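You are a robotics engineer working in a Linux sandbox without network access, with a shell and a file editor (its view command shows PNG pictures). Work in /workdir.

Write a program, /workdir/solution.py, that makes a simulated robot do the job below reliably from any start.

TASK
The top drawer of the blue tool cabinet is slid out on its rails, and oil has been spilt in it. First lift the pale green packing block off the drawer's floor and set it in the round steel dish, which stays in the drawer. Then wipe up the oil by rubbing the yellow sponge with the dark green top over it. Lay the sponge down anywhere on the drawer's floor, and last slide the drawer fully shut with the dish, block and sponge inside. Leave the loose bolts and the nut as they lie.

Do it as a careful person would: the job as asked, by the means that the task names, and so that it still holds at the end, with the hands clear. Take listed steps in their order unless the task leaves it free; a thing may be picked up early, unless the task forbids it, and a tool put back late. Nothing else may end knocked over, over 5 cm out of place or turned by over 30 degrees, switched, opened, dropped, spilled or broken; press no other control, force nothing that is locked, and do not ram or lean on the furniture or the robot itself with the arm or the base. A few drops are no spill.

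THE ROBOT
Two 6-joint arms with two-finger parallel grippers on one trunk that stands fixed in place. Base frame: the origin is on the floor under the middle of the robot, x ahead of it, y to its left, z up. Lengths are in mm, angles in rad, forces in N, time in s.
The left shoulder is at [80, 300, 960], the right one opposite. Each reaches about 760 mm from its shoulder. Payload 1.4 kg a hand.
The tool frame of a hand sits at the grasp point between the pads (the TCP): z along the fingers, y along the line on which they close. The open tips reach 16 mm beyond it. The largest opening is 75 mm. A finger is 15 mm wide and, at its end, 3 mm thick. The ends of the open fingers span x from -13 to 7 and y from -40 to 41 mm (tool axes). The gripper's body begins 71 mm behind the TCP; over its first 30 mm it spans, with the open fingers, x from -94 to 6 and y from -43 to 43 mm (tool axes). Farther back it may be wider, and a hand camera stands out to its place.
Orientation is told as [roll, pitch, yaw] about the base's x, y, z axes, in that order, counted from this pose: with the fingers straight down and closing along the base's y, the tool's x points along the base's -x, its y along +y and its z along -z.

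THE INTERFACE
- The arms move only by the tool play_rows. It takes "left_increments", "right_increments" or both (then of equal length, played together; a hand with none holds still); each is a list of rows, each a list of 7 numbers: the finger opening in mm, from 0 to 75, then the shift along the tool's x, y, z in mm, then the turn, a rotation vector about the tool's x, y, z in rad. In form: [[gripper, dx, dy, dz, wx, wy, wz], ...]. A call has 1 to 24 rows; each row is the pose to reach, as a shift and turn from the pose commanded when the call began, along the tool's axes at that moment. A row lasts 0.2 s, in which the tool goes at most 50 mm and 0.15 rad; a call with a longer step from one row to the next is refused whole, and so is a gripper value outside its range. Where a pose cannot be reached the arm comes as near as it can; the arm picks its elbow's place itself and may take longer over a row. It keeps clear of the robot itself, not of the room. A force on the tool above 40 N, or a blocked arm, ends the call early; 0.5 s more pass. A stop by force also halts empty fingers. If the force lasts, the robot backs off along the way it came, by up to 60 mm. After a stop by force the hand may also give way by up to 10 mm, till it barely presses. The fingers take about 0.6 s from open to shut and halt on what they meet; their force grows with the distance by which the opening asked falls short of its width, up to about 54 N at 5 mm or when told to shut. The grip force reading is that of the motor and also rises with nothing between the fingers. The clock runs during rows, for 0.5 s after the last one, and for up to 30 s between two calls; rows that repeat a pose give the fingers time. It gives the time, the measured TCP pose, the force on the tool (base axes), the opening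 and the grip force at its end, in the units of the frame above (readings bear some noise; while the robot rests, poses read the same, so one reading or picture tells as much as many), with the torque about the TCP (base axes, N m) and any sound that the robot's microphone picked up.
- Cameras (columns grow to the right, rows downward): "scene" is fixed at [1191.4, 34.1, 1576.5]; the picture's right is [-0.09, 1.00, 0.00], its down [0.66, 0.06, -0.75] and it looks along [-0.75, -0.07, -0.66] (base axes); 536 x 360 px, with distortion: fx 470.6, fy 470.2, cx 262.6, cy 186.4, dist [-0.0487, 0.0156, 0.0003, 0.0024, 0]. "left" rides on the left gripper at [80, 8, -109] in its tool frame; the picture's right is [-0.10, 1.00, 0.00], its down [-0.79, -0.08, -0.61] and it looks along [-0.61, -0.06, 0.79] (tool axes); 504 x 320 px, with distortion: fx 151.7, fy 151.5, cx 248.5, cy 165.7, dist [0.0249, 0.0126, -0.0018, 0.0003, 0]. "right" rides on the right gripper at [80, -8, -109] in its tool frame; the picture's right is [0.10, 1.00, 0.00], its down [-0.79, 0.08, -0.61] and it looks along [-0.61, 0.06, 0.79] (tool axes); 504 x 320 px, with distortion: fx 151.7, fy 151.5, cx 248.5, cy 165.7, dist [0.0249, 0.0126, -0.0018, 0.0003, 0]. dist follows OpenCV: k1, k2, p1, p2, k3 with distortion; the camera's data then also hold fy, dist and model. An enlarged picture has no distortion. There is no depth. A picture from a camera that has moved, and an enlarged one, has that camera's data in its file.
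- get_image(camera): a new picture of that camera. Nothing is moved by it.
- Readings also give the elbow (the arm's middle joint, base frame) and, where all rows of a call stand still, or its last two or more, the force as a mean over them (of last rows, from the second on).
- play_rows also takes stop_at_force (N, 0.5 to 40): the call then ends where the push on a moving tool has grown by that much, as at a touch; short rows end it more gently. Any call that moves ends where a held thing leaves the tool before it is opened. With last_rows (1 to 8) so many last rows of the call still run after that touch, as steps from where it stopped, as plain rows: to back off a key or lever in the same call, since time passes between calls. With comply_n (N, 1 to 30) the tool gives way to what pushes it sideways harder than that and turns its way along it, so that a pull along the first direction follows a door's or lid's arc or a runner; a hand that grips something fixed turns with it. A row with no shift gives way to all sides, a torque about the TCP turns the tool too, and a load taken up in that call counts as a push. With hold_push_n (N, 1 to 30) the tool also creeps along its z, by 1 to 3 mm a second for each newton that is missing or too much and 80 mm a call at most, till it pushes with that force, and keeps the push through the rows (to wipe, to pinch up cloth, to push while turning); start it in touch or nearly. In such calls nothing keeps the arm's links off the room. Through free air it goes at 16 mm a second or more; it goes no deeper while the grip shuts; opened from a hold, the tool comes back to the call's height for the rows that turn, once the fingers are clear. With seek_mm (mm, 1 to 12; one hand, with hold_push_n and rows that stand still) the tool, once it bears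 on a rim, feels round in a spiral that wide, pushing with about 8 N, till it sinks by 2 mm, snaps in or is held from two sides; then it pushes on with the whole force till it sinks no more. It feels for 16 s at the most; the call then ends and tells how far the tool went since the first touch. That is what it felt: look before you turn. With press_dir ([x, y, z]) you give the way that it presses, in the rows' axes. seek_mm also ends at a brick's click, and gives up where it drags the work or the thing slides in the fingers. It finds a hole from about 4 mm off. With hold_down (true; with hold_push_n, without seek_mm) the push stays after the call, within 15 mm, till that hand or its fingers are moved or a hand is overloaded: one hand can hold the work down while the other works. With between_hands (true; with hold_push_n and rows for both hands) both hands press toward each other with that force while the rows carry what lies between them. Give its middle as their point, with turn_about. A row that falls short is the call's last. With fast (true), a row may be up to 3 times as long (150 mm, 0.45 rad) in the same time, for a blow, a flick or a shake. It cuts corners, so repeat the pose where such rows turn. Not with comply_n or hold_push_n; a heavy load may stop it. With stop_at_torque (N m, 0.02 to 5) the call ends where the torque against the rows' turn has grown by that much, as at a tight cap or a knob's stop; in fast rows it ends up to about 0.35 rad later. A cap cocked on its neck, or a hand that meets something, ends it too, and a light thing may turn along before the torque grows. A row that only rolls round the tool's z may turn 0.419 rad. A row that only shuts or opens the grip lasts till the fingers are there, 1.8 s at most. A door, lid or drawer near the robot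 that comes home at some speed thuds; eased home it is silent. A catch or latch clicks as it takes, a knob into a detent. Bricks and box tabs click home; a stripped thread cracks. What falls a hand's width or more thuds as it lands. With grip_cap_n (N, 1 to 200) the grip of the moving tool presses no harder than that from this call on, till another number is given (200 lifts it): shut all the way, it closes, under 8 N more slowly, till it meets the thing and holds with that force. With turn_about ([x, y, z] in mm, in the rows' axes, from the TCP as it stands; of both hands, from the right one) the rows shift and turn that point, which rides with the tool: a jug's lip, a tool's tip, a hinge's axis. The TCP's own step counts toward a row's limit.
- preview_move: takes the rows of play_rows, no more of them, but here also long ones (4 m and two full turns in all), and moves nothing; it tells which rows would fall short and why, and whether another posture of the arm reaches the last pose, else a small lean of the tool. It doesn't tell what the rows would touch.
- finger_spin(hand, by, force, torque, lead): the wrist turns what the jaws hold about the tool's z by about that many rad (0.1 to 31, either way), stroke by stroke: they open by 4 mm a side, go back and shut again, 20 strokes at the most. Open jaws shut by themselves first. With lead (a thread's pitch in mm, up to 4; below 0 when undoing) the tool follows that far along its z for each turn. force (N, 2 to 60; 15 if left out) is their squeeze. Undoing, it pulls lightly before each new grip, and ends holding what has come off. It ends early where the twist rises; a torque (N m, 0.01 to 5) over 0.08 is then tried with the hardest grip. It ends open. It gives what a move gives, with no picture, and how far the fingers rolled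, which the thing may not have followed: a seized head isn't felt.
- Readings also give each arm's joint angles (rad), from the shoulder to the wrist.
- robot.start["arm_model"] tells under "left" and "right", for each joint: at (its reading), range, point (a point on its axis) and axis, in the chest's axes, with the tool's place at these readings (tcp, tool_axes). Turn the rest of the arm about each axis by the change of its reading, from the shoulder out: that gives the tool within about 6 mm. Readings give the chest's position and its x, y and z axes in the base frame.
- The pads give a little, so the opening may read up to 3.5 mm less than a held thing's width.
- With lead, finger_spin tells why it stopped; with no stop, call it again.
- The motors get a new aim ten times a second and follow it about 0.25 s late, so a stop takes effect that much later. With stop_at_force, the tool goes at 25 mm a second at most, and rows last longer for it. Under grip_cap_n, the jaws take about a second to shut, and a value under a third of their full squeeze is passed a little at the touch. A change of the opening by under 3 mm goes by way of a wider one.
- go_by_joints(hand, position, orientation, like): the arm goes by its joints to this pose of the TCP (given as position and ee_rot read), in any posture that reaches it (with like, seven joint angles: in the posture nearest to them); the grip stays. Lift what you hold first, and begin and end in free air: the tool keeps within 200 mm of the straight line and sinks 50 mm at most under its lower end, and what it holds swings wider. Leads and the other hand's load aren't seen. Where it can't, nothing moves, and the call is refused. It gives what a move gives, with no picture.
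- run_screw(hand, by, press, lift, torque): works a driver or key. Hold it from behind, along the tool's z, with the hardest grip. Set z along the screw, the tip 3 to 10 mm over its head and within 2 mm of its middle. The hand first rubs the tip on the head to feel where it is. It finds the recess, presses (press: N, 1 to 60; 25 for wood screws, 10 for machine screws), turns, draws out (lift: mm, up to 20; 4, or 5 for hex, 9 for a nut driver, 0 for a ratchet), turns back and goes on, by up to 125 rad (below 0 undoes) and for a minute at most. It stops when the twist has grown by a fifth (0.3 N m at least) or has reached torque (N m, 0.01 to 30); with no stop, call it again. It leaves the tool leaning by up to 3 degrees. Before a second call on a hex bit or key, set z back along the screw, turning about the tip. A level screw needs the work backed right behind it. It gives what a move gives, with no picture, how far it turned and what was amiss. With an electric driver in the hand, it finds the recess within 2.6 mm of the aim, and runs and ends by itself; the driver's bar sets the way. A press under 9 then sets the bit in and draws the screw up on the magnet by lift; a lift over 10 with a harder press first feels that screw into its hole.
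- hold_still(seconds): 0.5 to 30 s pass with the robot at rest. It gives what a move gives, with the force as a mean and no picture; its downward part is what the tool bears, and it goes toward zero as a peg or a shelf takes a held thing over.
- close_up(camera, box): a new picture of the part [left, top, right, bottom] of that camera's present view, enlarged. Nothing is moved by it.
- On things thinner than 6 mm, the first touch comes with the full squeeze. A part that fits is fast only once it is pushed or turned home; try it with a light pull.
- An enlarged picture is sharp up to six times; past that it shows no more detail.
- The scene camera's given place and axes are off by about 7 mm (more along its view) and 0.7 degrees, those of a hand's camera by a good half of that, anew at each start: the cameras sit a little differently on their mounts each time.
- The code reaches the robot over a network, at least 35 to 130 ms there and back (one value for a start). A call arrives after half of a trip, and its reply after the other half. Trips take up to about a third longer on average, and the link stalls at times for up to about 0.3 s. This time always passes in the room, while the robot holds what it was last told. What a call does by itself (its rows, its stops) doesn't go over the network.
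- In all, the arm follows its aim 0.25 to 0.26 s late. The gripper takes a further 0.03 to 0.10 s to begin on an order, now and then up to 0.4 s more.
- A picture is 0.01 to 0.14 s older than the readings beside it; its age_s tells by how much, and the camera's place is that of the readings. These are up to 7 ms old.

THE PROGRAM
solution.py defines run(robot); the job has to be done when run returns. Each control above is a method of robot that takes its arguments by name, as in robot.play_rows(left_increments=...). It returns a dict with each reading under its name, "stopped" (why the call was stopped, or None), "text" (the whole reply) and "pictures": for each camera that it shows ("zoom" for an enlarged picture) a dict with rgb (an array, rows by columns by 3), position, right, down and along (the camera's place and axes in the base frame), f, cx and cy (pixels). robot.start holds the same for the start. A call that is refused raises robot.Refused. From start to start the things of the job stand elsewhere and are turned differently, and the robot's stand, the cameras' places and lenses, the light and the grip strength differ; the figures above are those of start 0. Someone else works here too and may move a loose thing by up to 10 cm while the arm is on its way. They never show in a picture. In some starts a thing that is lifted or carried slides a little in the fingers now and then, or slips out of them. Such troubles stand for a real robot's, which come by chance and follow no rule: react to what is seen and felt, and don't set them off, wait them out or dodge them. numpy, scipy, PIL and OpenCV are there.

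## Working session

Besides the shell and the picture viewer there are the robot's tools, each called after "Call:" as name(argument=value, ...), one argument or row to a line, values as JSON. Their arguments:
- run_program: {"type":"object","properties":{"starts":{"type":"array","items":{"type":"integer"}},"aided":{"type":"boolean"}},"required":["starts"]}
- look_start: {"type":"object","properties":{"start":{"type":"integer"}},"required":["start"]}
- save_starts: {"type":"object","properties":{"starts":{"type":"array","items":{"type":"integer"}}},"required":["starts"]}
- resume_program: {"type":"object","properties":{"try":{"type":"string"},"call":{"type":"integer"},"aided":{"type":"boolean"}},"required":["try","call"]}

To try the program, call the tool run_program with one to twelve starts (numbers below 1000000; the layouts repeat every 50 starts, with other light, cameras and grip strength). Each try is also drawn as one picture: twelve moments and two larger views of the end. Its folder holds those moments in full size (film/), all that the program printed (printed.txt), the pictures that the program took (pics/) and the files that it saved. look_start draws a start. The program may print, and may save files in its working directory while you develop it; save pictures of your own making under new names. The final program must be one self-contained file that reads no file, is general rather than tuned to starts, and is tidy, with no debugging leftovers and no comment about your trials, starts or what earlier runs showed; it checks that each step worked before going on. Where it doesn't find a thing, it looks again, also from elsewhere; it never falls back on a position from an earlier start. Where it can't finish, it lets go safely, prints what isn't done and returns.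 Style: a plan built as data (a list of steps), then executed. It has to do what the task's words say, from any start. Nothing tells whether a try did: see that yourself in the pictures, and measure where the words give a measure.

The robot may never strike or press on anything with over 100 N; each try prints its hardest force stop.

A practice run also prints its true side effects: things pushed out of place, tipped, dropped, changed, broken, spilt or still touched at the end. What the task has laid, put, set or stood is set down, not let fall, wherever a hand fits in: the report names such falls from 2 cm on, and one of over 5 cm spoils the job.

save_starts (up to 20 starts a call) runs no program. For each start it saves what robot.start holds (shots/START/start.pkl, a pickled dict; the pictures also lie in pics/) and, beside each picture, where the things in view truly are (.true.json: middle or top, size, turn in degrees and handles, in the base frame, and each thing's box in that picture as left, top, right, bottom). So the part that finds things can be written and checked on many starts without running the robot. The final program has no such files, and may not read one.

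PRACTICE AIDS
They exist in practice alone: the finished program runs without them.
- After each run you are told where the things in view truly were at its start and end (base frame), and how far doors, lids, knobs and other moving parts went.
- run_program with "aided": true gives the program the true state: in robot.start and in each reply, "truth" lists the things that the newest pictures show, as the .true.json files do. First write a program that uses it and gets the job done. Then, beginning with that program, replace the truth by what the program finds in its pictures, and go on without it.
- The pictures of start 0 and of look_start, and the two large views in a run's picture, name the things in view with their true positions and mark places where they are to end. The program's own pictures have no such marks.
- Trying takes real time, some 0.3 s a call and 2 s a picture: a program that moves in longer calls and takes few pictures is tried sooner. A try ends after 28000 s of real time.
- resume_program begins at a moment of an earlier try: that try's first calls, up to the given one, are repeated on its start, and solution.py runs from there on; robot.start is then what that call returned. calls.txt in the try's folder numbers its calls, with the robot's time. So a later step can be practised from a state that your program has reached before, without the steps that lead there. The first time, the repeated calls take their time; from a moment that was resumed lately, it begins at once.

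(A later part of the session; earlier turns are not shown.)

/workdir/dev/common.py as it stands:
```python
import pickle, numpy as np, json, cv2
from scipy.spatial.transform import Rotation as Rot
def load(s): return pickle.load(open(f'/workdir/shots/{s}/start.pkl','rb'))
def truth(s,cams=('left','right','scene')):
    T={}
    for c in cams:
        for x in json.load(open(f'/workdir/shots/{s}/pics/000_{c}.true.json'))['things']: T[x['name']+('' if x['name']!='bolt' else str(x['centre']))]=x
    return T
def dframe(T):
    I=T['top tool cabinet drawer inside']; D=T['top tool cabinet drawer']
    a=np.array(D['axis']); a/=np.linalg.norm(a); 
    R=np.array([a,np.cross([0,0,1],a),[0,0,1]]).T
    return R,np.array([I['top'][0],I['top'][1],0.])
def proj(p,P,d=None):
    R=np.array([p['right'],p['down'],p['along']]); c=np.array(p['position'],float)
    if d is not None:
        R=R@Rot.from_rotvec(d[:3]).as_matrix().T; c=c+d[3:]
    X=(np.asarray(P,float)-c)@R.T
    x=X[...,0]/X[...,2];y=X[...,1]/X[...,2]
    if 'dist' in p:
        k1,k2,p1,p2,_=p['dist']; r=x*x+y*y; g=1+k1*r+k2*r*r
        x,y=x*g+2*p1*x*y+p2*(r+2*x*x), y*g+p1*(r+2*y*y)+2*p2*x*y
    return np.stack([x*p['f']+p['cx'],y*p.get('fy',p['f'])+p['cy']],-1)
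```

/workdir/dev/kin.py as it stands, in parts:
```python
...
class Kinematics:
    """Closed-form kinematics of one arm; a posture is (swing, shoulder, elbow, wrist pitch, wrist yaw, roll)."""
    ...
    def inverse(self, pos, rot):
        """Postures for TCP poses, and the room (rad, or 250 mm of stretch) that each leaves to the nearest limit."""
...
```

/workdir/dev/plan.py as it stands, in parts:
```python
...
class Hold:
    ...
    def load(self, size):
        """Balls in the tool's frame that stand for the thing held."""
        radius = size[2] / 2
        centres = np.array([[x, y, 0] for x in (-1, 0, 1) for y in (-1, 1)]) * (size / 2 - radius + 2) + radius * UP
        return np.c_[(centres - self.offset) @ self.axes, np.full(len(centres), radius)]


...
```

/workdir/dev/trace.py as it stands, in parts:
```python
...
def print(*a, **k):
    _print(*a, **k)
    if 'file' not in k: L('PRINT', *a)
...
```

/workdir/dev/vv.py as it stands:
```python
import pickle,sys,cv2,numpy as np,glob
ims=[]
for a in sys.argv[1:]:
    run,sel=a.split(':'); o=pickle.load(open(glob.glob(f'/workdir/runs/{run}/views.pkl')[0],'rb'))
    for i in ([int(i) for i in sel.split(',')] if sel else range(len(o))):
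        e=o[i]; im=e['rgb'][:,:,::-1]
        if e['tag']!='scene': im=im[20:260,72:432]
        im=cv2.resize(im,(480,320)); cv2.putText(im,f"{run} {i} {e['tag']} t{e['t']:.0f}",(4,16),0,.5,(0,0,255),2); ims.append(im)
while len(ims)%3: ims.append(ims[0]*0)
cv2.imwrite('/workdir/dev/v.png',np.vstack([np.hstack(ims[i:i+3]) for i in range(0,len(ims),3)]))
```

Call:
run_program(
  starts=[12,17,24,0,8,39],
)

```text
start 12: the program ran to its end; ended at 577 s after 251 calls; force stops 0; side effects: sponge was laid on the spill, not wiped over it; picture: runs/021_start12/film.png
truly, at the start (base frame, mm): packing block middle [461.0, 141.0, 803.0], turned 148.0 degrees; steel parts dish middle [513.0, 303.0, 816.0], turned -109.0 degrees; sponge middle [569.0, -152.0, 811.0]; top tool cabinet drawer inside top [606.0, 90.0, 795.0], turned -90.0 degrees; top tool cabinet drawer middle [505.0, 90.0, 838.0], slid to 375.0 (shut 0.0, open 375.0); bolt middle [682.0, 180.0, 803.0], turned -86.0 degrees; nut middle [669.0, 41.0, 799.0], turned -70.0 degrees; bolt middle [667.0, -125.0, 803.0], turned -61.0 degrees; index card middle [880.0, 250.0, 961.0], turned -90.0 degrees
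truly, at the end (base frame, mm): packing block middle [517.0, 306.0, 817.0], turned -92.0 degrees; steel parts dish middle [514.0, 303.0, 816.0], turned -109.0 degrees; sponge middle [560.0, -114.0, 827.0]; top tool cabinet drawer inside top [606.0, 90.0, 795.0], turned -90.0 degrees; top tool cabinet drawer middle [506.0, 90.0, 838.0], slid to 374.5 (shut 0.0, open 375.0)
truly, parts that move: top tool cabinet drawer slides from 0 (shut) to 375 (open) mm: 375 at the start, 374.5 to 375 on the way, 374.5 at the end; third tool cabinet drawer slides from 0 (shut) to 375 (open) mm: 0 at the start, 0 to 0 on the way, 0 at the end; second tool cabinet drawer slides from 0 (shut) to 375 (open) mm: 0 at the start, 0 to 0 on the way, 0 at the end
Trying to wipe up the oil and lay the sponge down: the sponge is not to be seen
Trying to wipe up the oil and lay the sponge down: the sponge is not to be seen
Trying to wipe up the oil and lay the sponge down: the sponge is not to be seen
Trying to wipe up the oil and lay the sponge down: the sponge is not to be seen
Trying to wipe up the oil and lay the sponge down: the sponge is not to be seen
Trying to wipe up the oil and lay the sponge down: the sponge is not to be seen
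Trying to wipe up the oil and lay the sponge down: the sponge is not to be seen
Trying to wipe up the oil and lay the sponge down: the sponge is not to be seen
Trying to wipe up the oil and lay the sponge down: the sponge is not to be seen
Not done: wipe up the oil and lay the sponge down; slide the drawer shut

start 17: the program ran to its end; ended at 434 s after 228 calls; force stops 0; side effects: none; picture: runs/021_start17/film.png
truly, at the start (base frame, mm): packing block middle [435.0, 1.0, 803.0], turned 148.0 degrees; steel parts dish middle [409.0, 214.0, 816.0], turned 54.0 degrees; sponge middle [689.0, -117.0, 811.0]; top tool cabinet drawer inside top [577.0, 68.0, 795.0], turned -45.0 degrees; top tool cabinet drawer middle [506.0, -3.0, 838.0], slid to 375.0 (shut 0.0, open 375.0); bolt middle [568.0, 185.0, 803.0], turned -41.0 degrees; index card middle [658.0, 375.0, 961.0], turned -45.0 degrees; nut middle [656.0, 78.0, 799.0], turned -25.0 degrees; second tool cabinet drawer middle [771.0, 262.0, 687.0], slid to 0.0 (shut 0.0, open 375.0); plastic cup middle [806.0, 240.0, 1010.0], turned -45.0 degrees
truly, at the end (base frame, mm): sponge middle [809.0, 359.0, 811.0]; top tool cabinet drawer middle [771.0, 262.0, 838.0], slid to -0.0 (shut 0.0, open 375.0); index card middle [658.0, 375.0, 961.0], turned -45.0 degrees
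truly, parts that move: top tool cabinet drawer slides from 0 (shut) to 375 (open) mm: 375 at the start, 0 to 375 on the way, -0 at the end; second tool cabinet drawer slides from 0 (shut) to 375 (open) mm: 0 at the start, 0 to 0 on the way, 0 at the end; third tool cabinet drawer slides from 0 (shut) to 375 (open) mm: 0 at the start, 0 to 0 on the way, 0 at the end
Not done: slide the drawer shut

start 24: the program ran to its end; ended at 478 s after 247 calls; force stops 0; side effects: none; picture: runs/021_start24/film.png
truly, at the start (base frame, mm): packing block middle [425.0, -71.0, 803.0], turned 125.0 degrees; steel parts dish middle [377.0, 108.0, 816.0], turned 158.0 degrees; sponge middle [613.0, -158.0, 811.0]; top tool cabinet drawer inside top [577.0, -3.0, 795.0], turned -45.0 degrees; top tool cabinet drawer middle [506.0, -74.0, 838.0], slid to 375.0 (shut 0.0, open 375.0); bolt middle [568.0, 115.0, 803.0], turned -41.0 degrees; index card middle [658.0, 304.0, 961.0], turned -45.0 degrees; rubber stamp middle [707.0, 467.0, 997.0], turned -45.0 degrees
truly, at the end (base frame, mm): packing block middle [628.0, 384.0, 817.0], turned 144.0 degrees; steel parts dish middle [642.0, 373.0, 816.0], turned 158.0 degrees; sponge middle [904.0, 114.0, 811.0]; top tool cabinet drawer middle [771.0, 191.0, 838.0], slid to -0.0 (shut 0.0, open 375.0); index card middle [658.0, 304.0, 961.0], turned -45.0 degrees; rubber stamp middle [707.0, 467.0, 997.0], turned -45.0 degrees
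truly, parts that move: top tool cabinet drawer slides from 0 (shut) to 375 (open) mm: 375 at the start, -0 to 375 on the way, -0 at the end; argon valve turns from 0 (shut) to 120 (open) degrees: 0 at the start, 0 to 0 on the way, 0 at the end; second tool cabinet drawer slides from 0 (shut) to 375 (open) mm: 0 at the start, 0 to 0 on the way, 0 at the end; third tool cabinet drawer slides from 0 (shut) to 375 (open) mm: 0 at the start, 0 to 0 on the way, 0 at the end
Trying to wipe up the oil and lay the sponge down: the hand has no room over the oil
Not done: slide the drawer shut

start 0: the program ran to its end; ended at 359 s after 184 calls; force stops 0; side effects: none; picture: runs/021_start0/film.png
truly, at the start (base frame, mm): packing block middle [425.0, -60.0, 803.0], turned 86.0 degrees; steel parts dish middle [367.0, 74.0, 816.0], turned 47.0 degrees; sponge middle [636.0, -144.0, 811.0]; top tool cabinet drawer inside top [577.0, -3.0, 795.0], turned -45.0 degrees; top tool cabinet drawer middle [506.0, -74.0, 838.0], slid to 375.0 (shut 0.0, open 375.0); index card middle [658.0, 304.0, 961.0], turned -45.0 degrees; rubber stamp middle [707.0, 467.0, 997.0], turned -45.0 degrees
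truly, at the end (base frame, mm): sponge middle [790.0, 316.0, 811.0]; top tool cabinet drawer middle [771.0, 191.0, 838.0], slid to -0.0 (shut 0.0, open 375.0); index card middle [658.0, 304.0, 961.0], turned -45.0 degrees; rubber stamp middle [707.0, 467.0, 997.0], turned -45.0 degrees
truly, parts that move: top tool cabinet drawer slides from 0 (shut) to 375 (open) mm: 375 at the start, -0 to 375 on the way, -0 at the end
The job is done.

start 8: the program ran to its end; ended at 490 s after 257 calls; force stops 0; side effects: none; picture: runs/021_start8/film.png
truly, at the start (base frame, mm): packing block middle [423.0, 1.0, 803.0], turned -179.0 degrees; steel parts dish middle [340.0, 128.0, 816.0], turned -144.0 degrees; sponge middle [641.0, -182.0, 811.0]; top tool cabinet drawer inside top [577.0, 68.0, 795.0], turned -45.0 degrees; top tool cabinet drawer middle [506.0, -3.0, 838.0], slid to 375.0 (shut 0.0, open 375.0); bolt middle [568.0, 185.0, 803.0], turned -41.0 degrees; nut middle [656.0, 78.0, 799.0], turned -25.0 degrees; index card middle [658.0, 375.0, 961.0], turned -45.0 degrees; second tool cabinet drawer middle [771.0, 262.0, 687.0], slid to 0.0 (shut 0.0, open 375.0); plastic cup middle [806.0, 240.0, 1010.0], turned -45.0 degrees
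truly, at the end (base frame, mm): sponge middle [764.0, 374.0, 811.0]; top tool cabinet drawer middle [771.0, 262.0, 838.0], slid to 0.0 (shut 0.0, open 375.0); index card middle [658.0, 375.0, 961.0], turned -45.0 degrees
truly, parts that move: top tool cabinet drawer slides from 0 (shut) to 375 (open) mm: 375 at the start, -0 to 375 on the way, 0 at the end; second tool cabinet drawer slides from 0 (shut) to 375 (open) mm: 0 at the start, 0 to 0 on the way, 0 at the end; third tool cabinet drawer slides from 0 (shut) to 375 (open) mm: 0 at the start, 0 to 0 on the way, 0 at the end
Not done: slide the drawer shut

start 39: the program ran to its end; ended at 185 s after 94 calls; force stops 8, the hardest at 40 N; side effects: sponge was laid on the spill, not wiped over it; picture: runs/021_start39/film.png
truly, at the start (base frame, mm): packing block middle [436.0, -53.0, 803.0], turned 15.0 degrees; steel parts dish middle [387.0, 120.0, 816.0], turned 34.0 degrees; sponge middle [636.0, -231.0, 811.0]; top tool cabinet drawer inside top [577.0, -3.0, 795.0], turned -45.0 degrees; top tool cabinet drawer middle [506.0, -74.0, 838.0], slid to 375.0 (shut 0.0, open 375.0); index card middle [658.0, 304.0, 961.0], turned -45.0 degrees; rubber stamp middle [707.0, 467.0, 997.0], turned -45.0 degrees
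truly, at the end (base frame, mm): packing block middle [379.0, 115.0, 817.0], turned 49.0 degrees; steel parts dish middle [384.0, 122.0, 816.0], turned 43.0 degrees; sponge middle [639.0, -230.0, 811.0]; top tool cabinet drawer inside top [577.0, -3.0, 795.0], turned -45.0 degrees; top tool cabinet drawer middle [506.0, -74.0, 838.0], slid to 375.0 (shut 0.0, open 375.0); bolt middle [773.0, -112.0, 803.0], turned -16.0 degrees; nut middle [656.0, 7.0, 799.0], turned -25.0 degrees; bolt middle [568.0, 115.0, 803.0], turned -41.0 degrees; index card middle [658.0, 304.0, 961.0], turned -45.0 degrees; plastic cup middle [806.0, 170.0, 1010.0], turned -45.0 degrees; rubber stamp middle [707.0, 467.0, 997.0], turned -45.0 degrees
truly, parts that move: top tool cabinet drawer slides from 0 (shut) to 375 (open) mm: 375 at the start, 375 to 375 on the way, 375 at the end
Trying to set the packing block in the dish: the block is no longer where it was
Trying to set the packing block in the dish: the left arm stopped: stopped in row 9 (left hand): the held thing left the tool; the commanded pose is now the measured one
Trying to wipe up the oil and lay the sponge down: the sponge lies farther off than it seemed
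Trying to wipe up the oil and lay the sponge down: the right arm stopped: stopped in row 1 (right hand): the force on the tool passed its limit at 40 N (the readings are from after the stop); the commanded pose is now the measured one
Trying to wipe up the oil and lay the sponge down: the right arm stopped: stopped in row 2 (right hand): the force on the tool passed its limit at 40 N (the readings are from after the stop); the commanded pose is now the measured one
Trying to wipe up the oil and lay the sponge down: the right arm stopped: stopped in row 3 (right hand): the force on the tool passed its limit at 40 N (the readings are from after the stop); the commanded pose is now the measured one
Trying to wipe up the oil and lay the sponge down: the right arm stopped: stopped in row 2 (right hand): the force on the tool passed its limit at 40 N (the readings are from after the stop); the commanded pose is now the measured one
Trying to wipe up the oil and lay the sponge down: the right arm stopped: stopped in row 2 (right hand): the force on the tool passed its limit at 40 N (the readings are from after the stop); the commanded pose is now the measured one
Trying to wipe up the oil and lay the sponge down: the right arm stopped: stopped in row 2 (right hand): the force on the tool passed its limit at 40 N (the readings are from after the stop); the commanded pose is now the measured one
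Trying to wipe up the oil and lay the sponge down: the right arm stopped: stopped in row 3 (right hand): the force on the tool passed its limit at 40 N (the readings are from after the stop); the commanded pose is now the measured one
Trying to wipe up the oil and lay the sponge down: the right arm stopped: stopped in row 3 (right hand): the force on the tool passed its limit at 40 N (the readings are from after the stop); the commanded pose is now the measured one
Not done: wipe up the oil and lay the sponge down; slide the drawer shut
```

```bash
cd /workdir/runs; grep -n -A22 "plan_push" 021_start17/log.txt | head -34 | cut -c1-170; echo; grep -n -A16 "plan_push" 021_start0/log.txt | cut -c1-170; echo; grep -n -B24 -A6 "PRINT.*right arm stopped" 021_start39/log.txt | head -40 | cut -c1-170
```

```text
258:[327] plan_push 0.8s [268, -101, 125] tilt 53 roll -5 ease 19.9
259-[335]    play l 22   [311, -105, 128] err [-2, -3, 3] w 0.0 F [0, 5, 0] 
260-[336]    play l 1   [313, -101, 126] err [0, 0, 1] w 0.0 F [0, 1, -1] 
261-[339]    play l 12   [271, -100, 118] err [18, 1, -7] w 0.0 F [-3, -6, 1] 
262-[342]    play l 14   [155, -100, 120] err [4, 2, -5] w 0.0 F [0, -7, -2] 
263-[346]    play l 14   [36, -105, 129] err [2, -3, 4] w 0.0 F [3, -9, -2] 
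264-[348]    play l 10   [-55, -110, 142] err [-3, -8, 17] w 0.0 F [-11, 0, 0] 
265-[350]    play l 8   [-76, -107, 142] err [-11, -6, 17] w 0.0 F [-8, 0, 4] 
266-[352]    play l 7   [-95, -96, 136] err [-9, 6, 11] w 0.0 F [-3, 0, 2] 
267-[354]    play l 6   [-102, -103, 107] err [3, -1, -18] w 0.0 F [-5, 1, 0] heard: click 
268-[356]    play l 7   [-105, -103, 113] err [8, -2, -12] w 0.0 F [0, -2, 0] 
269-[358]    play l 5   [-55, -103, 115] err [-10, 0, 2] w 0.0 F [7, -2, 0] 
270-[360]    play l 8   [-53, -104, 160] err [1, -1, -4] w 0.0 F [0, 2, -4] 
271-[363]    play l 15   [7, -417, 237] err [1, 2, 6] w 0.0 F [3, -1, 2] 
272-[363]  view 25 scene
273-[363]  slid 73.0
274-[363]  find dish None
275-[363]  find block None
276-[363]  find sponge None
277:[363] plan_push 0.9s [195, -92, 126] tilt 51 roll -4 ease 20.0
278-[370]    play l 20   [242, -101, 127] err [1, -8, 1] w 0.0 F [-1, 6, -1] 
279-[371]    play l 2   [242, -90, 124] err [2, 3, -1] w 0.0 F [-3, 8, -2] 
280-[372]    play l 1   [241, -91, 125] err [1, 1, -1] w 0.0 F [-2, 5, -2] 
281-[375]    play l 13   [180, -89, 118] err [0, 3, -8] w 0.0 F [2, -5, -1] 
282-[378]    play l 14   [59, -93, 127] err [-1, -1, 2] w 0.0 F [4, -5, 0] 
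283-[381]    play l 13   [-51, -96, 130] err [1, -4, 4] w 0.0 F [-4, 2, 0] 
284-[383]    play l 4   [-60, -92, 125] err [1, 0, 0] w 0.0 F [-4, 2, -1] 
285-[384]    play l 4   [-70, -90, 126] err [0, 2, 1] w 0.0 F [-4, 2, 0] 
286-[385]    play l 4   [-79, -92, 127] err [1, 0, 1] w 0.0 F [-9, 3, -1] 
287-[387]    play l 4   [-90, -92, 124] err [-2, 0, -1] w 0.0 F [-6, 1, -2] 
288-[388]    play l 4   [-100, -92, 126] err [1, 0, 0] w 0.0 F [-3, 0, 0] 
289-[389]    play l 4   [-104, -92, 126] err [5, 0, 0] w 0.0 F [-7, 1, 0] 
290-[391]    play l 4   [-105, -91, 125] err [9, 1, 0] w 0.0 F [-10, 0, 1] 
291-[392]    play l 5   [-64, -88, 118] err [-18, 3, -8] w 0.0 F [8, -3, -1] 

235:[322] plan_push 1.1s [267, -173, 125] tilt 53 roll -6 ease 19.7
236-[331]    play l 24   [309, -176, 126] err [-2, -3, 1] w 0.0 F [0, 5, 0] 
237-[331]    play l 1   [312, -172, 127] err [1, 1, 2] w 0.0 F [1, 8, 0] 
238-[335]    play l 13   [269, -171, 119] err [17, 2, -6] w 0.0 F [-3, -6, 2] 
239-[338]    play l 14   [150, -172, 122] err [1, 1, -3] w 0.0 F [0, -9, -2] 
240-[341]    play l 14   [31, -176, 128] err [1, -3, 3] w 0.0 F [1, -6, -1] 
241-[344]    play l 10   [-51, -181, 132] err [2, -8, 6] w 0.0 F [-7, 0, -3] 
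242-[346]    play l 5   [-65, -178, 130] err [-4, -5, 5] w 0.0 F [-10, 0, 0] 
243-[347]    play l 5   [-78, -175, 128] err [-3, -2, 3] w 0.0 F [-6, 0, 0] 
244-[348]    play l 4   [-95, -173, 128] err [-7, 0, 3] w 0.0 F [-6, 1, 1] 
245-[350]    play l 4   [-102, -170, 127] err [3, 3, 2] w 0.0 F [-8, 0, 0] heard: click 
246-[351]    play l 4   [-103, -169, 125] err [9, 4, 0] w 0.0 F [-10, -2, 2] 
247-[353]    play l 4   [-63, -166, 121] err [-19, 3, -4] w 0.0 F [1, 0, 0] 
248-[355]    play l 8   [-62, -170, 165] err [1, -4, -6] w 0.0 F [2, 0, -3] 
249-[356]    play l 2   [-63, -166, 173] err [0, 0, 2] w 0.0 F [-4, 3, -4] 
250-[359]    play l 15   [-49, -473, 225] err [-1, 2, 4] w 0.0 F [-1, -2, -1] 
251-[359]  view 21 scene

123-[156]  view 17 scene
124-[156]  slid 0.0
125-[156]  find dish [48, -224, 0]
126-[156]  find block ([68, -238, 0], 2, -0.0)
127-[156]  find block ([57, -223, 0], 2, -0.0)
128-[156]  find sponge ([121, 203, 0], 12, -0.0)
129-[156]  view 18 scene
130-[156]  slid 0.0
131-[156]  find dish [48, -224, 0]
132-[156]  find block ([68, -238, 0], 1, -0.0)
133-[156]  find block ([57, -223, 0], 2, -0.0)
134-[156]  find sponge ([121, 203, 0], 12, -0.0)
135-[156]  oil 693 ([27, -14], [97, 48]) []
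136-[156] plan_sponge_hold 3.8s right [0, 1, 26] tilt 37 roll -5 skew 3 75.0 ease -54.2
137-[156]  oil 693 ([27, -14], [97, 48]) []
138-[156] plan_pinch 2.1s right [24, 24, 31] tilt 14 roll -13 skew 52 75.0 ease 10.0
139-[156] plan_lay 3.0s [96, -65, 31] tilt 14 roll -13 ease 15.0
140-[174]    play r 25   [104, 156, 99] err [2, -2, 1] w 75.0 F [9, 2, 1] 
141-[174]  view 19 right
142-[174]  find sponge ([102, 205, 0], 11, -23.4)
143-[174]  register right [14.1, 12.4, 23.4] [14.1, 12.4, 23.4]
144-[174] PRINT Trying to wipe up the oil and lay the sponge down: the sponge lies farther off than it seemed
145-[176]    play r 6   [93, 171, 121] err [-30, 16, 9] w 75.0 F [-25, -9, -11] 
146-[177]    play r 24   [92, 172, 91] err [-391, 131, -121] w 75.0 F [2, 1, -3] the right arm stopped: stopped in row 1 (right hand): the force on the tool passed its li
147:[177] PRINT Trying to wipe up the oil and lay the sponge down: the right arm stopped: stopped in row 1 (right hand): the force on the tool passed its limit at 40 N (t
148-[178]    play r 2   [106, 162, 68] err [14, -10, -33] w 75.0 F [12, 4, 1] the right arm stopped: stopped in row 2 (right hand): the force on the tool passed its limit
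149:[178] PRINT Trying to wipe up the oil and lay the sponge down: the right arm stopped: stopped in row 2 (right hand): the force on the tool passed its limit at 40 N (t
150-[179]    play r 3   [104, 164, 66] err [-2, 1, -19] w 75.0 F [12, 3, 0] the right arm stopped: stopped in row 3 (right hand): the force on the tool passed its limit a
151:[179] PRINT Trying to wipe up the oil and lay the sponge down: the right arm stopped: stopped in row 3 (right hand): the force on the tool passed its limit at 40 N (t
152-[180]    play r 2   [104, 163, 69] err [0, 0, -9] w 75.0 F [14, 4, 1] the right arm stopped: stopped in row 2 (right hand): the force on the tool passed its limit at 
153:[180] PRINT Trying to wipe up the oil and lay the sponge down: the right arm stopped: stopped in row 2 (right hand): the force on the tool passed its limit at 40 N (t
154-[181]    play r 2   [106, 163, 63] err [1, 0, -18] w 75.0 F [4, 2, -3] the right arm stopped: stopped in row 2 (right hand): the force on the tool passed its limit at
155:[181] PRINT Trying to wipe up the oil and lay the sponge down: the right arm stopped: stopped in row 2 (right hand): the force on the tool passed its limit at 40 N (t
156-[182]    play r 2   [106, 162, 56] err [0, -1, -18] w 75.0 F [6, 2, -2] the right arm stopped: stopped in row 2 (right hand): the force on the tool passed its limit a
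157:[182] PRINT Trying to wipe up the oil and lay the sponge down: the right arm stopped: stopped in row 2 (right hand): the force on the tool passed its limit at 40 N (t
158-[184]    play r 3   [107, 162, 47] err [1, 0, -25] w 75.0 F [5, 1, -2] the right arm stopped: stopped in row 3 (right hand): the force on the tool passed its limit at
159:[184] PRINT Trying to wipe up the oil and lay the sponge down: the right arm stopped: stopped in row 3 (right hand): the force on the tool passed its limit at 40 N (t
160-[185]    play r 3   [105, 163, 46] err [-2, 1, -17] w 75.0 F [4, 2, -2] the right arm stopped: stopped in row 3 (right hand): the force on the tool passed its limit a
161:[185] PRINT Trying to wipe up the oil and lay the sponge down: the right arm stopped: stopped in row 3 (right hand): the force on the tool passed its limit at 40 N (t
162-[185] PRINT Not done: wipe up the oil and lay the sponge down; slide the drawer shut
```

```bash
cd /workdir/runs; awk '/plan_block_hold/{f=1} /not to be seen/{exit} f' 021_start12/log.txt | grep -v "register\|view" | cut -c1-130 | head -130
```

```text
[25] plan_block_hold 1.3s left [-10, 0, 19] tilt 11 roll 1 skew 1 54.0 ease -48.1
[25]  oil 1387 ([49, -46], [127, 50]) [[-74, -101, 29], [-62, 44, 11], [-61, 207, 29]]
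[25] plan_pinch 2.0s left [16, 5, 26] tilt 15 roll -12 skew 29 75.0 ease 14.5
[25] plan_lay 3.0s [79, -89, 26] tilt 15 roll -12 ease 15.0
[38]    play l 18   [121, -47, 78] err [2, 0, 2] w 74.9 F [-1, 1, 0] 
[38]  find block ([146, -49, 0], -33, -3.1)
[40]    play l 3   [134, -49, 56] err [3, -1, -8] w 74.9 F [7, -2, 0] 
[41]    play l 2   [133, -48, 61] err [2, 0, -3] w 74.9 F [2, 0, -1] 
[42]    play l 2   [130, -46, 56] err [-2, 1, 4] w 74.9 F [6, -2, 0] 
[43]    play l 1   [132, -48, 50] err [1, 0, -2] w 74.9 F [10, -3, 0] 
[43]  find block ([148, -51, 0], -33, 2.0)
[44]    play l 4   [129, -47, 43] err [-3, 1, 9] w 74.9 F [2, 0, 1] 
[46]    play l 3   [131, -49, 30] err [0, -1, 0] w 74.9 F [-7, 2, 0] 
[48]    play l 7 push  [130, -48, 23] err [-1, 1, -7] w 74.9 F [4, 0, 5] 
[50]    play l 7 push  [130, -48, 23] err [0, 0, 0] w 74.9 F [5, -1, 6] 
[54]    play l 6  {'grip_cap_n': 5} [129, -48, 19] err [-1, 0, -4] w 37.0 F [-3, 1, 3] 
[76]    play l 95   [76, -85, 24] err [-3, 4, 1] w 35.3 F [-6, 3, 3] 
[77]    play l 2   [77, -87, 23] err [-2, 2, 1] w 35.3 F [-8, 2, 2] 
[78]    play l 6  {'grip_cap_n': 200} [72, -86, 27] err [-5, 1, 3] w 74.9 F [2, 0, 1] 
[80]    play l 8   [88, -93, 51] err [16, -7, -26] w 74.9 F [-2, 0, -4] 
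[82]    play l 5   [70, -86, 85] err [-2, 0, 8] w 74.9 F [-4, 1, -1] 
[86]    play l 17   [327, -286, 238] err [-1, 0, 3] w 74.9 F [2, 0, 3] 
[86]  slid 0.0
[86]  find dish [90, -215, 0]
[86]  find block ([71, -76, 0], 89, -0.0)
[86]  find sponge ([37, 239, 0], -62, -0.0)
[86] plan_block_hold 1.5s left [5, 0, 19] tilt 20 roll 0 skew 2 54.0 ease 15.0
[93]    play l 20   [72, -81, 69] err [1, 0, -1] w 54.1 F [-4, 1, 0] 
[93]  find block ([69, -73, 0], 87, 4.8)
[95]    play l 3   [74, -82, 56] err [3, -1, 0] w 54.1 F [-10, 3, 0] 
[96]    play l 3   [69, -80, 44] err [-2, 1, 0] w 54.1 F [3, 0, 0] 
[97]    play l 1   [71, -81, 42] err [0, 0, -2] w 54.1 F [2, 0, 0] 
[97]  find block ([75, -75, 0], 88, -1.5)
[98]    play l 2   [74, -82, 36] err [3, -1, -9] w 54.1 F [-1, 0, -1] 
[99]    play l 2   [71, -81, 44] err [0, 0, 0] w 54.1 F [-5, 1, -2] 
[99]  find block ([70, -75, 0], 88, -0.8)
[100]    play l 4   [67, -80, 40] err [-4, 1, 13] w 54.1 F [1, 0, 2] 
[102]    play l 4   [72, -80, 24] err [1, 1, 1] w 54.1 F [-4, 2, 0] 
[104]    play l 7 push  [71, -80, 20] err [-1, 0, -3] w 53.8 F [2, 0, 4] 
[107]    play l 6  {'grip_cap_n': 20} [67, -79, 20] err [-3, 1, 0] w 38.6 F [0, 0, 4] 
[109]    play l 6   [74, -81, 41] err [7, -2, -19] w 38.6 F [-3, 0, -1] 
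[110]    play l 3   [69, -80, 54] err [2, -1, -6] w 38.6 F [0, 1, -2] 
[111]    play l 1   [67, -79, 61] err [-1, 0, 1] w 38.6 F [-5, 1, -3] 
[111] plan_block_place 0.7s [91, -223, 37] tilt 15 roll 3 ease 15.0
[115]    play l 13   [89, -219, 83] err [-2, 4, 2] w 38.6 F [12, 2, -1] 
[116]    play l 1   [92, -223, 81] err [2, 0, 0] w 38.6 F [5, 0, -1] 
[116]  find dish [90, -242, 0]
[116] plan_block_place 0.4s [90, -247, 33] tilt 20 roll 0 ease 15.0
[117]    play l 3   [89, -249, 84] err [-1, -2, 8] w 38.6 F [-3, -1, -1] 
[118]    play l 2   [90, -247, 78] err [0, 0, 1] w 38.6 F [-7, -1, -1] 
[118]  find dish None
[118]  find dish [86, -208, 0]
[118] plan_block_place 0.4s [86, -211, 41] tilt 9 roll -1 ease 15.0
[120]    play l 4   [83, -212, 85] err [-2, -1, 0] w 38.6 F [-8, 1, -2] 
[120]  find dish [92, -221, 0]
[122]    play l 4   [94, -222, 71] err [3, 2, -8] w 38.6 F [8, -1, -1] 
[123]    play l 2   [92, -224, 77] err [0, 0, -1] w 38.6 F [9, -1, 0] 
[125]    play l 5   [91, -225, 56] err [-1, -1, 8] w 38.6 F [8, -1, 0] 
[127]    play l 7 push  [88, -225, 42] err [-2, 0, -14] w 38.6 F [1, -1, 1] 
[129]    play l 7 push  [88, -226, 33] err [0, 0, -9] w 38.0 F [1, 0, 3] 
[131]    play l 7 push  [88, -226, 33] err [0, 0, 0] w 38.0 F [0, -1, 5] 
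[134]    play l 6  {'grip_cap_n': 200} [88, -225, 34] err [0, 0, 1] w 51.8 F [-2, 0, 0] 
[136]    play l 8   [92, -226, 59] err [4, -1, -25] w 51.8 F [-4, 0, -3] 
[137]    play l 4   [87, -226, 86] err [-1, -1, 2] w 51.8 F [-2, 1, -2] 
[142]    play l 20   [328, -291, 242] err [0, -1, 5] w 51.8 F [2, 0, 3] 
[142]  slid 0.0
[142]  find dish [93, -215, 0]
[142]  find block ([88, -231, 0], 89, 0.0)
[142]  find block ([85, -220, 0], 90, 0.0)
[142]  find sponge ([37, 239, 0], -61, -0.0)
[142]  slid 0.0
[142]  find dish [93, -215, 0]
[142]  find block ([90, -231, 0], 86, 0.0)
[142]  find block ([87, -220, 0], 86, 0.0)
[142]  find sponge ([38, 239, 0], -59, -0.0)
[142]  oil 1775 ([33, -110], [121, 50]) [[-74, -102, 28], [-63, 44, 11], [-60, 208, 29]]
[142] plan_sponge_hold 3.6s left [3, 1, 27] tilt 49 roll 7 skew 0 75.0 ease -29.0
[142]  oil 1775 ([33, -110], [121, 50]) [[-74, -102, 28], [-63, 44, 11], [-60, 208, 29]]
[142] plan_pinch 1.9s right [42, 3, 25] tilt 10 roll -2 skew 16 75.0 ease 15.0
[142] plan_lay 2.4s [110, 159, 25] tilt 10 roll -2 ease 15.0
[159]    play r 29   [53, 203, 95] err [3, -2, 5] w 74.9 F [-4, -2, 0] 
[160]    play r 2   [50, 205, 91] err [1, 0, 0] w 74.9 F [-4, -2, 0] 
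[160]  find sponge ([46, 244, 0], -69, 0.7)
[161]    play r 3   [53, 203, 76] err [-3, 1, -1] w 74.9 F [4, 2, 2] 
[162]    play r 3   [57, 203, 62] err [1, 1, -3] w 74.9 F [3, 0, 1] 
[163]    play r 1   [56, 202, 61] err [0, 1, -5] w 74.9 F [-2, -1, -1] 
[164]    play r 1   [56, 202, 61] err [1, 0, -4] w 74.9 F [1, 0, -1] 
[165]    play r 1   [55, 201, 65] err [0, 0, -1] w 74.9 F [1, 0, -2] 
[165]  find sponge ([39, 237, 0], -69, 0.6)
[166]    play r 1   [56, 201, 68] err [0, 0, 3] w 74.9 F [6, 2, 0] 
[166]  find sponge ([38, 239, 0], -69, 0.1)
[168]    play r 8   [54, 200, 46] err [-2, -1, 13] w 74.9 F [-11, -6, 0] 
[170]    play r 5   [57, 202, 23] err [1, 1, -1] w 74.9 F [-6, -5, 0] 
[176]    play r 6  {'grip_cap_n': 8} [56, 202, 23] err [-1, 0, -1] w 12.2 F [-5, -2, 1] 
[183]    play r 91   [64, 191, 22] err [-46, 32, -4] w 11.9 F [7, 4, 1] 
[187]    play r 79   [69, 183, 22] err [-40, 24, -4] w 11.9 F [-1, 0, 1] 
[189]    play r 6  {'grip_cap_n': 200} [74, 182, 21] err [5, -1, 0] w 74.6 F [2, 2, 1] 
[191]    play r 8   [76, 182, 60] err [2, 0, -11] w 74.6 F [0, 0, -2] 
[192]    play r 2   [74, 181, 71] err [0, -1, 0] w 74.6 F [1, 1, -2] 
[200]    play r 31   [311, 459, 241] err [-14, 8, 4] w 74.6 F [3, 0, 2] 
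[200]  slid 0.0
[200]  find dish [90, -215, 0]
[200]  find block ([87, -231, 0], -86, 0.0)
[200]  find block ([84, -220, 0], -86, 0.0)
[200]  find sponge ([29, 214, 0], -58, -0.0)
[200] plan_sponge_hold 4.4s left [0, 1, 27] tilt 49 roll 7 skew 0 75.0 ease -26.3
[200]  oil 1801 ([33, -112], [121, 52]) [[-75, -101, 29], [-63, 44, 11], [-59, 208, 28]]
[200] plan_pinch 2.4s right [42, 3, 26] tilt 12 roll -4 skew 14 75.0 ease 15.0
[200] plan_lay 3.5s [116, 143, 26] tilt 12 roll -4 ease 15.0
[218]    play r 28   [38, 182, 100] err [-4, 2, 8] w 74.6 F [8, 4, 2] 
[219]    play r 2   [42, 181, 95] err [0, 1, 3] w 74.6 F [2, 1, 2] 
[219]  find sponge ([27, 212, 0], -66, -2.2)
[221]    play r 3   [49, 176, 78] err [0, -1, -2] w 74.6 F [-9, -5, -1] 
[222]    play r 3   [50, 177, 66] err [1, 0, -1] w 74.6 F [3, 2, 1] 
[222]  find sponge ([31, 216, 0], -66, 0.9)
[223]    play r 1   [51, 178, 58] err [2, 2, -9] w 74.6 F [12, 8, 0] 
[224]    play r 2   [49, 176, 63] err [0, -1, -4] w 74.6 F [3, 3, -1] 
[225]    play r 1   [49, 177, 66] err [0, 0, -1] w 74.6 F [5, 3, -1] 
[225]  find sponge ([29, 216, 0], -67, -0.9)
[227]    play r 7   [45, 175, 49] err [-4, -2, 15] w 74.6 F [6, 4, 1] 
[229]    play r 5   [49, 177, 34] err [0, 0, 8] w 74.9 F [2, 1, 3] 
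[230]    play r 2   [52, 179, 23] err [3, 2, -4] w 74.6 F [-7, -4, 1] 
[231]    play r 2   [48, 176, 21] err [-1, -1, -5] w 74.6 F [-6, -3, 0] 
[232]    play r 2   [47, 176, 24] err [-2, 0, -2] w 74.6 F [0, 0, 0] 
[232]    play r 1   [50, 178, 21] err [1, 1, -5] w 74.6 F [5, 3, 0] 
[239]    play r 6  {'grip_cap_n': 8} [52, 178, 23] err [2, 0, 2] w 6.6 F [-3, -2, 0] 
[246]    play r 91   [64, 169, 22] err [-52, 26, -4] w 6.6 F [8, 7, 0] 
[250]    play r 79   [70, 160, 23] err [-46, 17, -3] w 6.6 F [-3, -1, 1] 
[252]    play r 6  {'grip_cap_n': 200} [70, 159, 23] err [1, -1, 0] w 74.9 F [0, 0, 0] 
[254]    play r 8   [71, 160, 65] err [1, 1, -7] w 74.9 F [1, 2, -2] 
```

View /workdir/runs/021_start39/film.png

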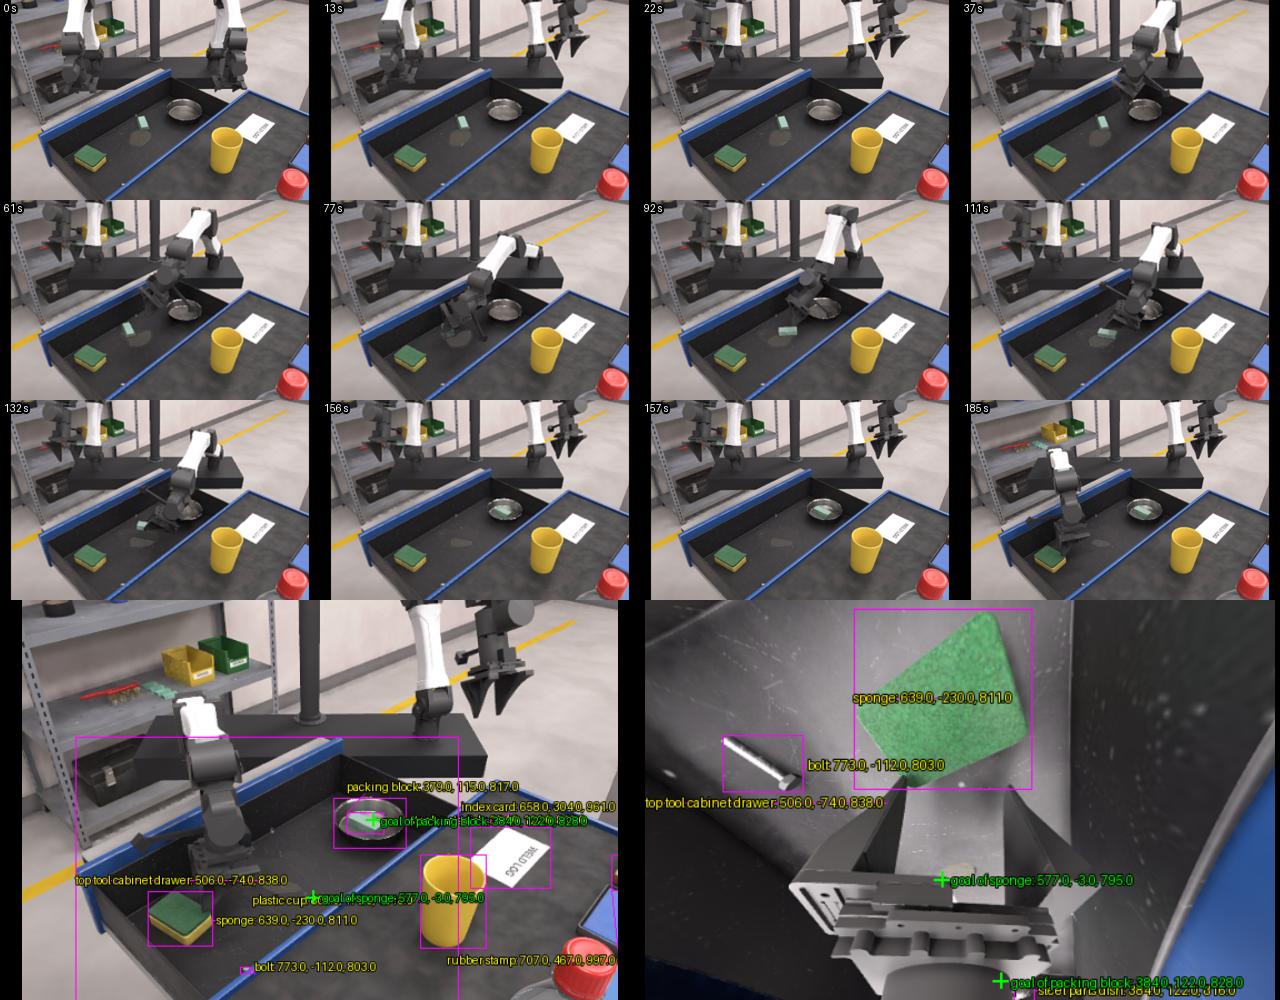

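```bash
cd /workdir; grep "view" runs/021_start12/log.txt | sed -n 17,34p | tr '\n' ' '; python dev/vv.py 021_start39:19 021_start17:25,24 021_start12:17,20,21,24,27,28; awk '/\[254\]/{f=1} /not to be seen/{exit} f' runs/021_start12/log.txt | grep -v "register\|view" | cut -c1-130 | head -42
```

```text
[142]  view 16 scene [142]  view 17 scene [160]  view 18 right [165]  view 19 right [166]  view 20 right [200]  view 21 scene [219]  view 22 right [222]  view 23 right [225]  view 24 right [263]  view 25 scene [268]  view 26 left [280]  view 27 left [292]  view 28 right [298]  view 29 scene [303]  view 30 left [315]  view 31 left [326]  view 32 right [333]  view 33 scene [254]    play r 8   [71, 160, 65] err [1, 1, -7] w 74.9 F [1, 2, -2] 
[255]    play r 2   [70, 159, 75] err [0, 0, 2] w 74.9 F [4, 3, -1] 
[263]    play r 31   [312, 458, 240] err [-14, 8, 5] w 74.9 F [4, 1, 4] 
[263]  slid 0.0
[263]  find dish [90, -215, 0]
[263]  find block ([90, -231, 0], 84, 0.0)
[263]  find block ([88, -219, 0], 84, 0.0)
[263]  find sponge None
[263] plan_survey 0.5s [81, -43, 92] tilt 18 roll 0 ease 45.0
[268]    play l 17   [77, -49, 93] err [-4, -5, 1] w 74.9 F [-6, 1, -1] 
[271]    play l 8   [77, -49, 144] err [0, 0, 1] w 74.9 F [-5, 1, -2] 
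[275]    play l 17   [327, -285, 237] err [-1, 5, 0] w 74.9 F [2, -1, 3] 
[275]  find sponge None
[275] plan_survey 0.4s [80, -148, 109] tilt 14 roll 5 ease 45.0
[280]    play l 21   [79, -154, 111] err [-1, -6, 2] w 74.9 F [-12, 5, -1] 
[282]    play l 8   [75, -152, 161] err [-5, 2, 0] w 74.9 F [-12, 4, -3] 
[287]    play l 21   [328, -292, 242] err [0, -3, 5] w 74.9 F [1, 0, 3] 
[287]  find sponge None
[287] plan_survey 0.3s [84, 224, 124] tilt 9 roll 2 ease 45.0
[292]    play r 17   [82, 227, 130] err [-2, 3, 5] w 74.9 F [-1, 0, 1] 
[294]    play r 8   [81, 227, 180] err [-1, -1, 0] w 74.9 F [-8, -2, -3] 
[298]    play r 16   [328, 446, 234] err [2, -3, -1] w 74.9 F [3, -1, 3] 
[298]  find sponge None
```

View /workdir/dev/v.png

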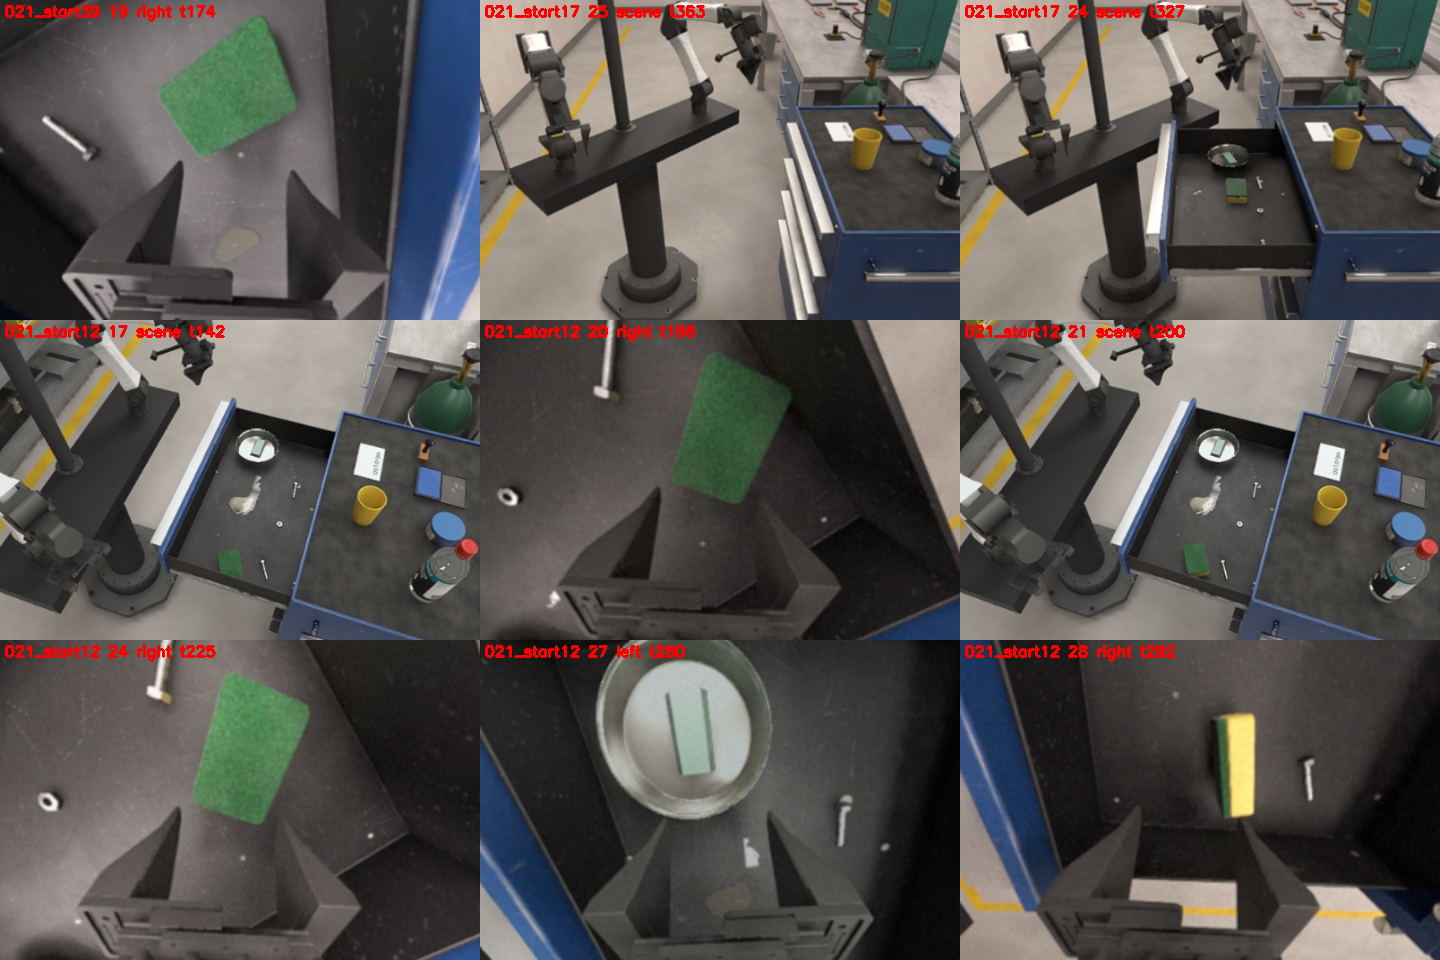

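```bash
cd /workdir/dev; python - <<'E'
from lib import *
m=pickle.load(open('../runs/021_start39/moves.pkl','rb'))
k=Kinematics(load(39),'right'); print(k.limits.round(2).tolist(), k.upper,k.fore,k.crook)
for i,e in enumerate(m[-11:]):
    T=e['text'].split('\n'); print(len(e['P']),[l.split(':')[1] for l in T if l.startswith(('right_joint','right_force','right_moment'))], k.inverse(e['P'][-1],np.asarray(e['R']).reshape(-1,3,3)[-1])[0].round(2), [l[:150] for l in T if not l.startswith(('left_','right_','t:','chest','stopped in'))])
E
```

```text
[[-2.58, 3.02], [-1.54, 2.06], [0.03, 3.05], [-1.54, 1.54], [-1.54, 1.54], [-2.06, 2.06]] 263.9488397398254 252.20898080758343 0.2403691488972337
15 [' [0.3, 0.0, -0.2]', ' [-0.01, 0.02, 0.0]', ' [-0.29, -0.445, 0.0, 2.002, 1.077, 1.578, 0.005]'] [ 1.31  1.12  0.24  1.5  -0.41  0.95] ["left joints allow a turn about the tool's z of: [2.269, -2.269]"]
25 [' [8.8, 2.5, 1.3]', ' [0.0, 0.08, -0.06]', ' [0.3, 1.021, 0.0, 0.693, 1.185, 1.642, -1.646]'] [ 0.3   1.05  0.64  1.22 -0.08 -1.65] ["right joints allow a turn about the tool's z of: [0.175, -0.349]"]
6 [' [-25.3, -9.0, -10.8]', ' [0.47, -1.24, 0.03]', ' [0.302, 1.086, 0.0, 0.431, 1.225, 1.641, -1.646]'] [ 0.3   1.16  0.27  1.47 -0.07 -1.65] ["right joints allow a turn about the tool's z of: [0.0, -0.349]"]
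24 [' [1.6, 0.9, -2.6]', ' [-0.01, -0.07, -0.04]', ' [0.3, 1.112, 0.0, 0.492, 1.169, 1.642, -1.644]'] [-0.3  -0.45  2.    1.1   0.   -0.  ] ["right joints allow a turn about the tool's z of: [0.0, -0.349]", 'stops so far: 1, the hardest at 40 N']
2 [' [12.1, 4.1, 0.7]', ' [0.0, 0.1, 0.04]', ' [0.304, 1.121, 0.0, 0.536, 1.21, 1.641, -1.642]'] [ 0.3   1.17  0.33  1.27 -0.07 -1.65] ["right joints allow a turn about the tool's z of: [0.0, -0.349]", 'stops so far: 2, the hardest at 40 N']
3 [' [11.9, 2.7, 0.2]', ' [0.01, 0.06, 0.01]', ' [0.302, 1.148, 0.0, 0.492, 1.225, 1.641, -1.642]'] [ 0.3   1.2   0.32  1.35 -0.07 -1.64] ["right joints allow a turn about the tool's z of: [0.0, -0.349]", 'stops so far: 3, the hardest at 40 N']
2 [' [13.9, 3.9, 1.0]', ' [-0.04, 0.09, 0.01]', ' [0.304, 1.14, 0.0, 0.499, 1.225, 1.641, -1.642]'] [ 0.3   1.22  0.3   1.35 -0.07 -1.64] ["right joints allow a turn about the tool's z of: [0.0, -0.349]", 'stops so far: 4, the hardest at 40 N']
2 [' [3.9, 1.7, -3.0]', ' [0.03, -0.02, -0.02]', ' [0.302, 1.15, 0.0, 0.497, 1.225, 1.641, -1.642]'] [ 0.3   1.2   0.32  1.34 -0.07 -1.64] ["right joints allow a turn about the tool's z of: [0.0, -0.349]", 'stops so far: 5, the hardest at 40 N']
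2 [' [5.8, 2.4, -1.7]', ' [0.03, -0.06, -0.01]', ' [0.304, 1.154, 0.0, 0.513, 1.215, 1.641, -1.642]'] [ 0.3   1.21  0.32  1.34 -0.07 -1.64] ["right joints allow a turn about the tool's z of: [0.0, -0.349]", 'stops so far: 6, the hardest at 40 N']
3 [' [5.4, 1.0, -2.2]', ' [0.02, -0.04, 0.0]', ' [0.302, 1.176, 0.0, 0.501, 1.222, 1.641, -1.642]'] [ 0.3   1.24  0.27  1.37 -0.07 -1.65] ["right joints allow a turn about the tool's z of: [0.0, -0.349]", 'stops so far: 7, the hardest at 40 N']
3 [' [4.0, 1.5, -1.6]', ' [0.05, -0.04, 0.01]', ' [0.302, 1.173, 0.0, 0.515, 1.204, 1.641, -1.642]'] [ 0.3   1.25  0.28  1.36 -0.07 -1.65] ["right joints allow a turn about the tool's z of: [0.0, -0.349]", 'stops so far: 8, the hardest at 40 N']
```

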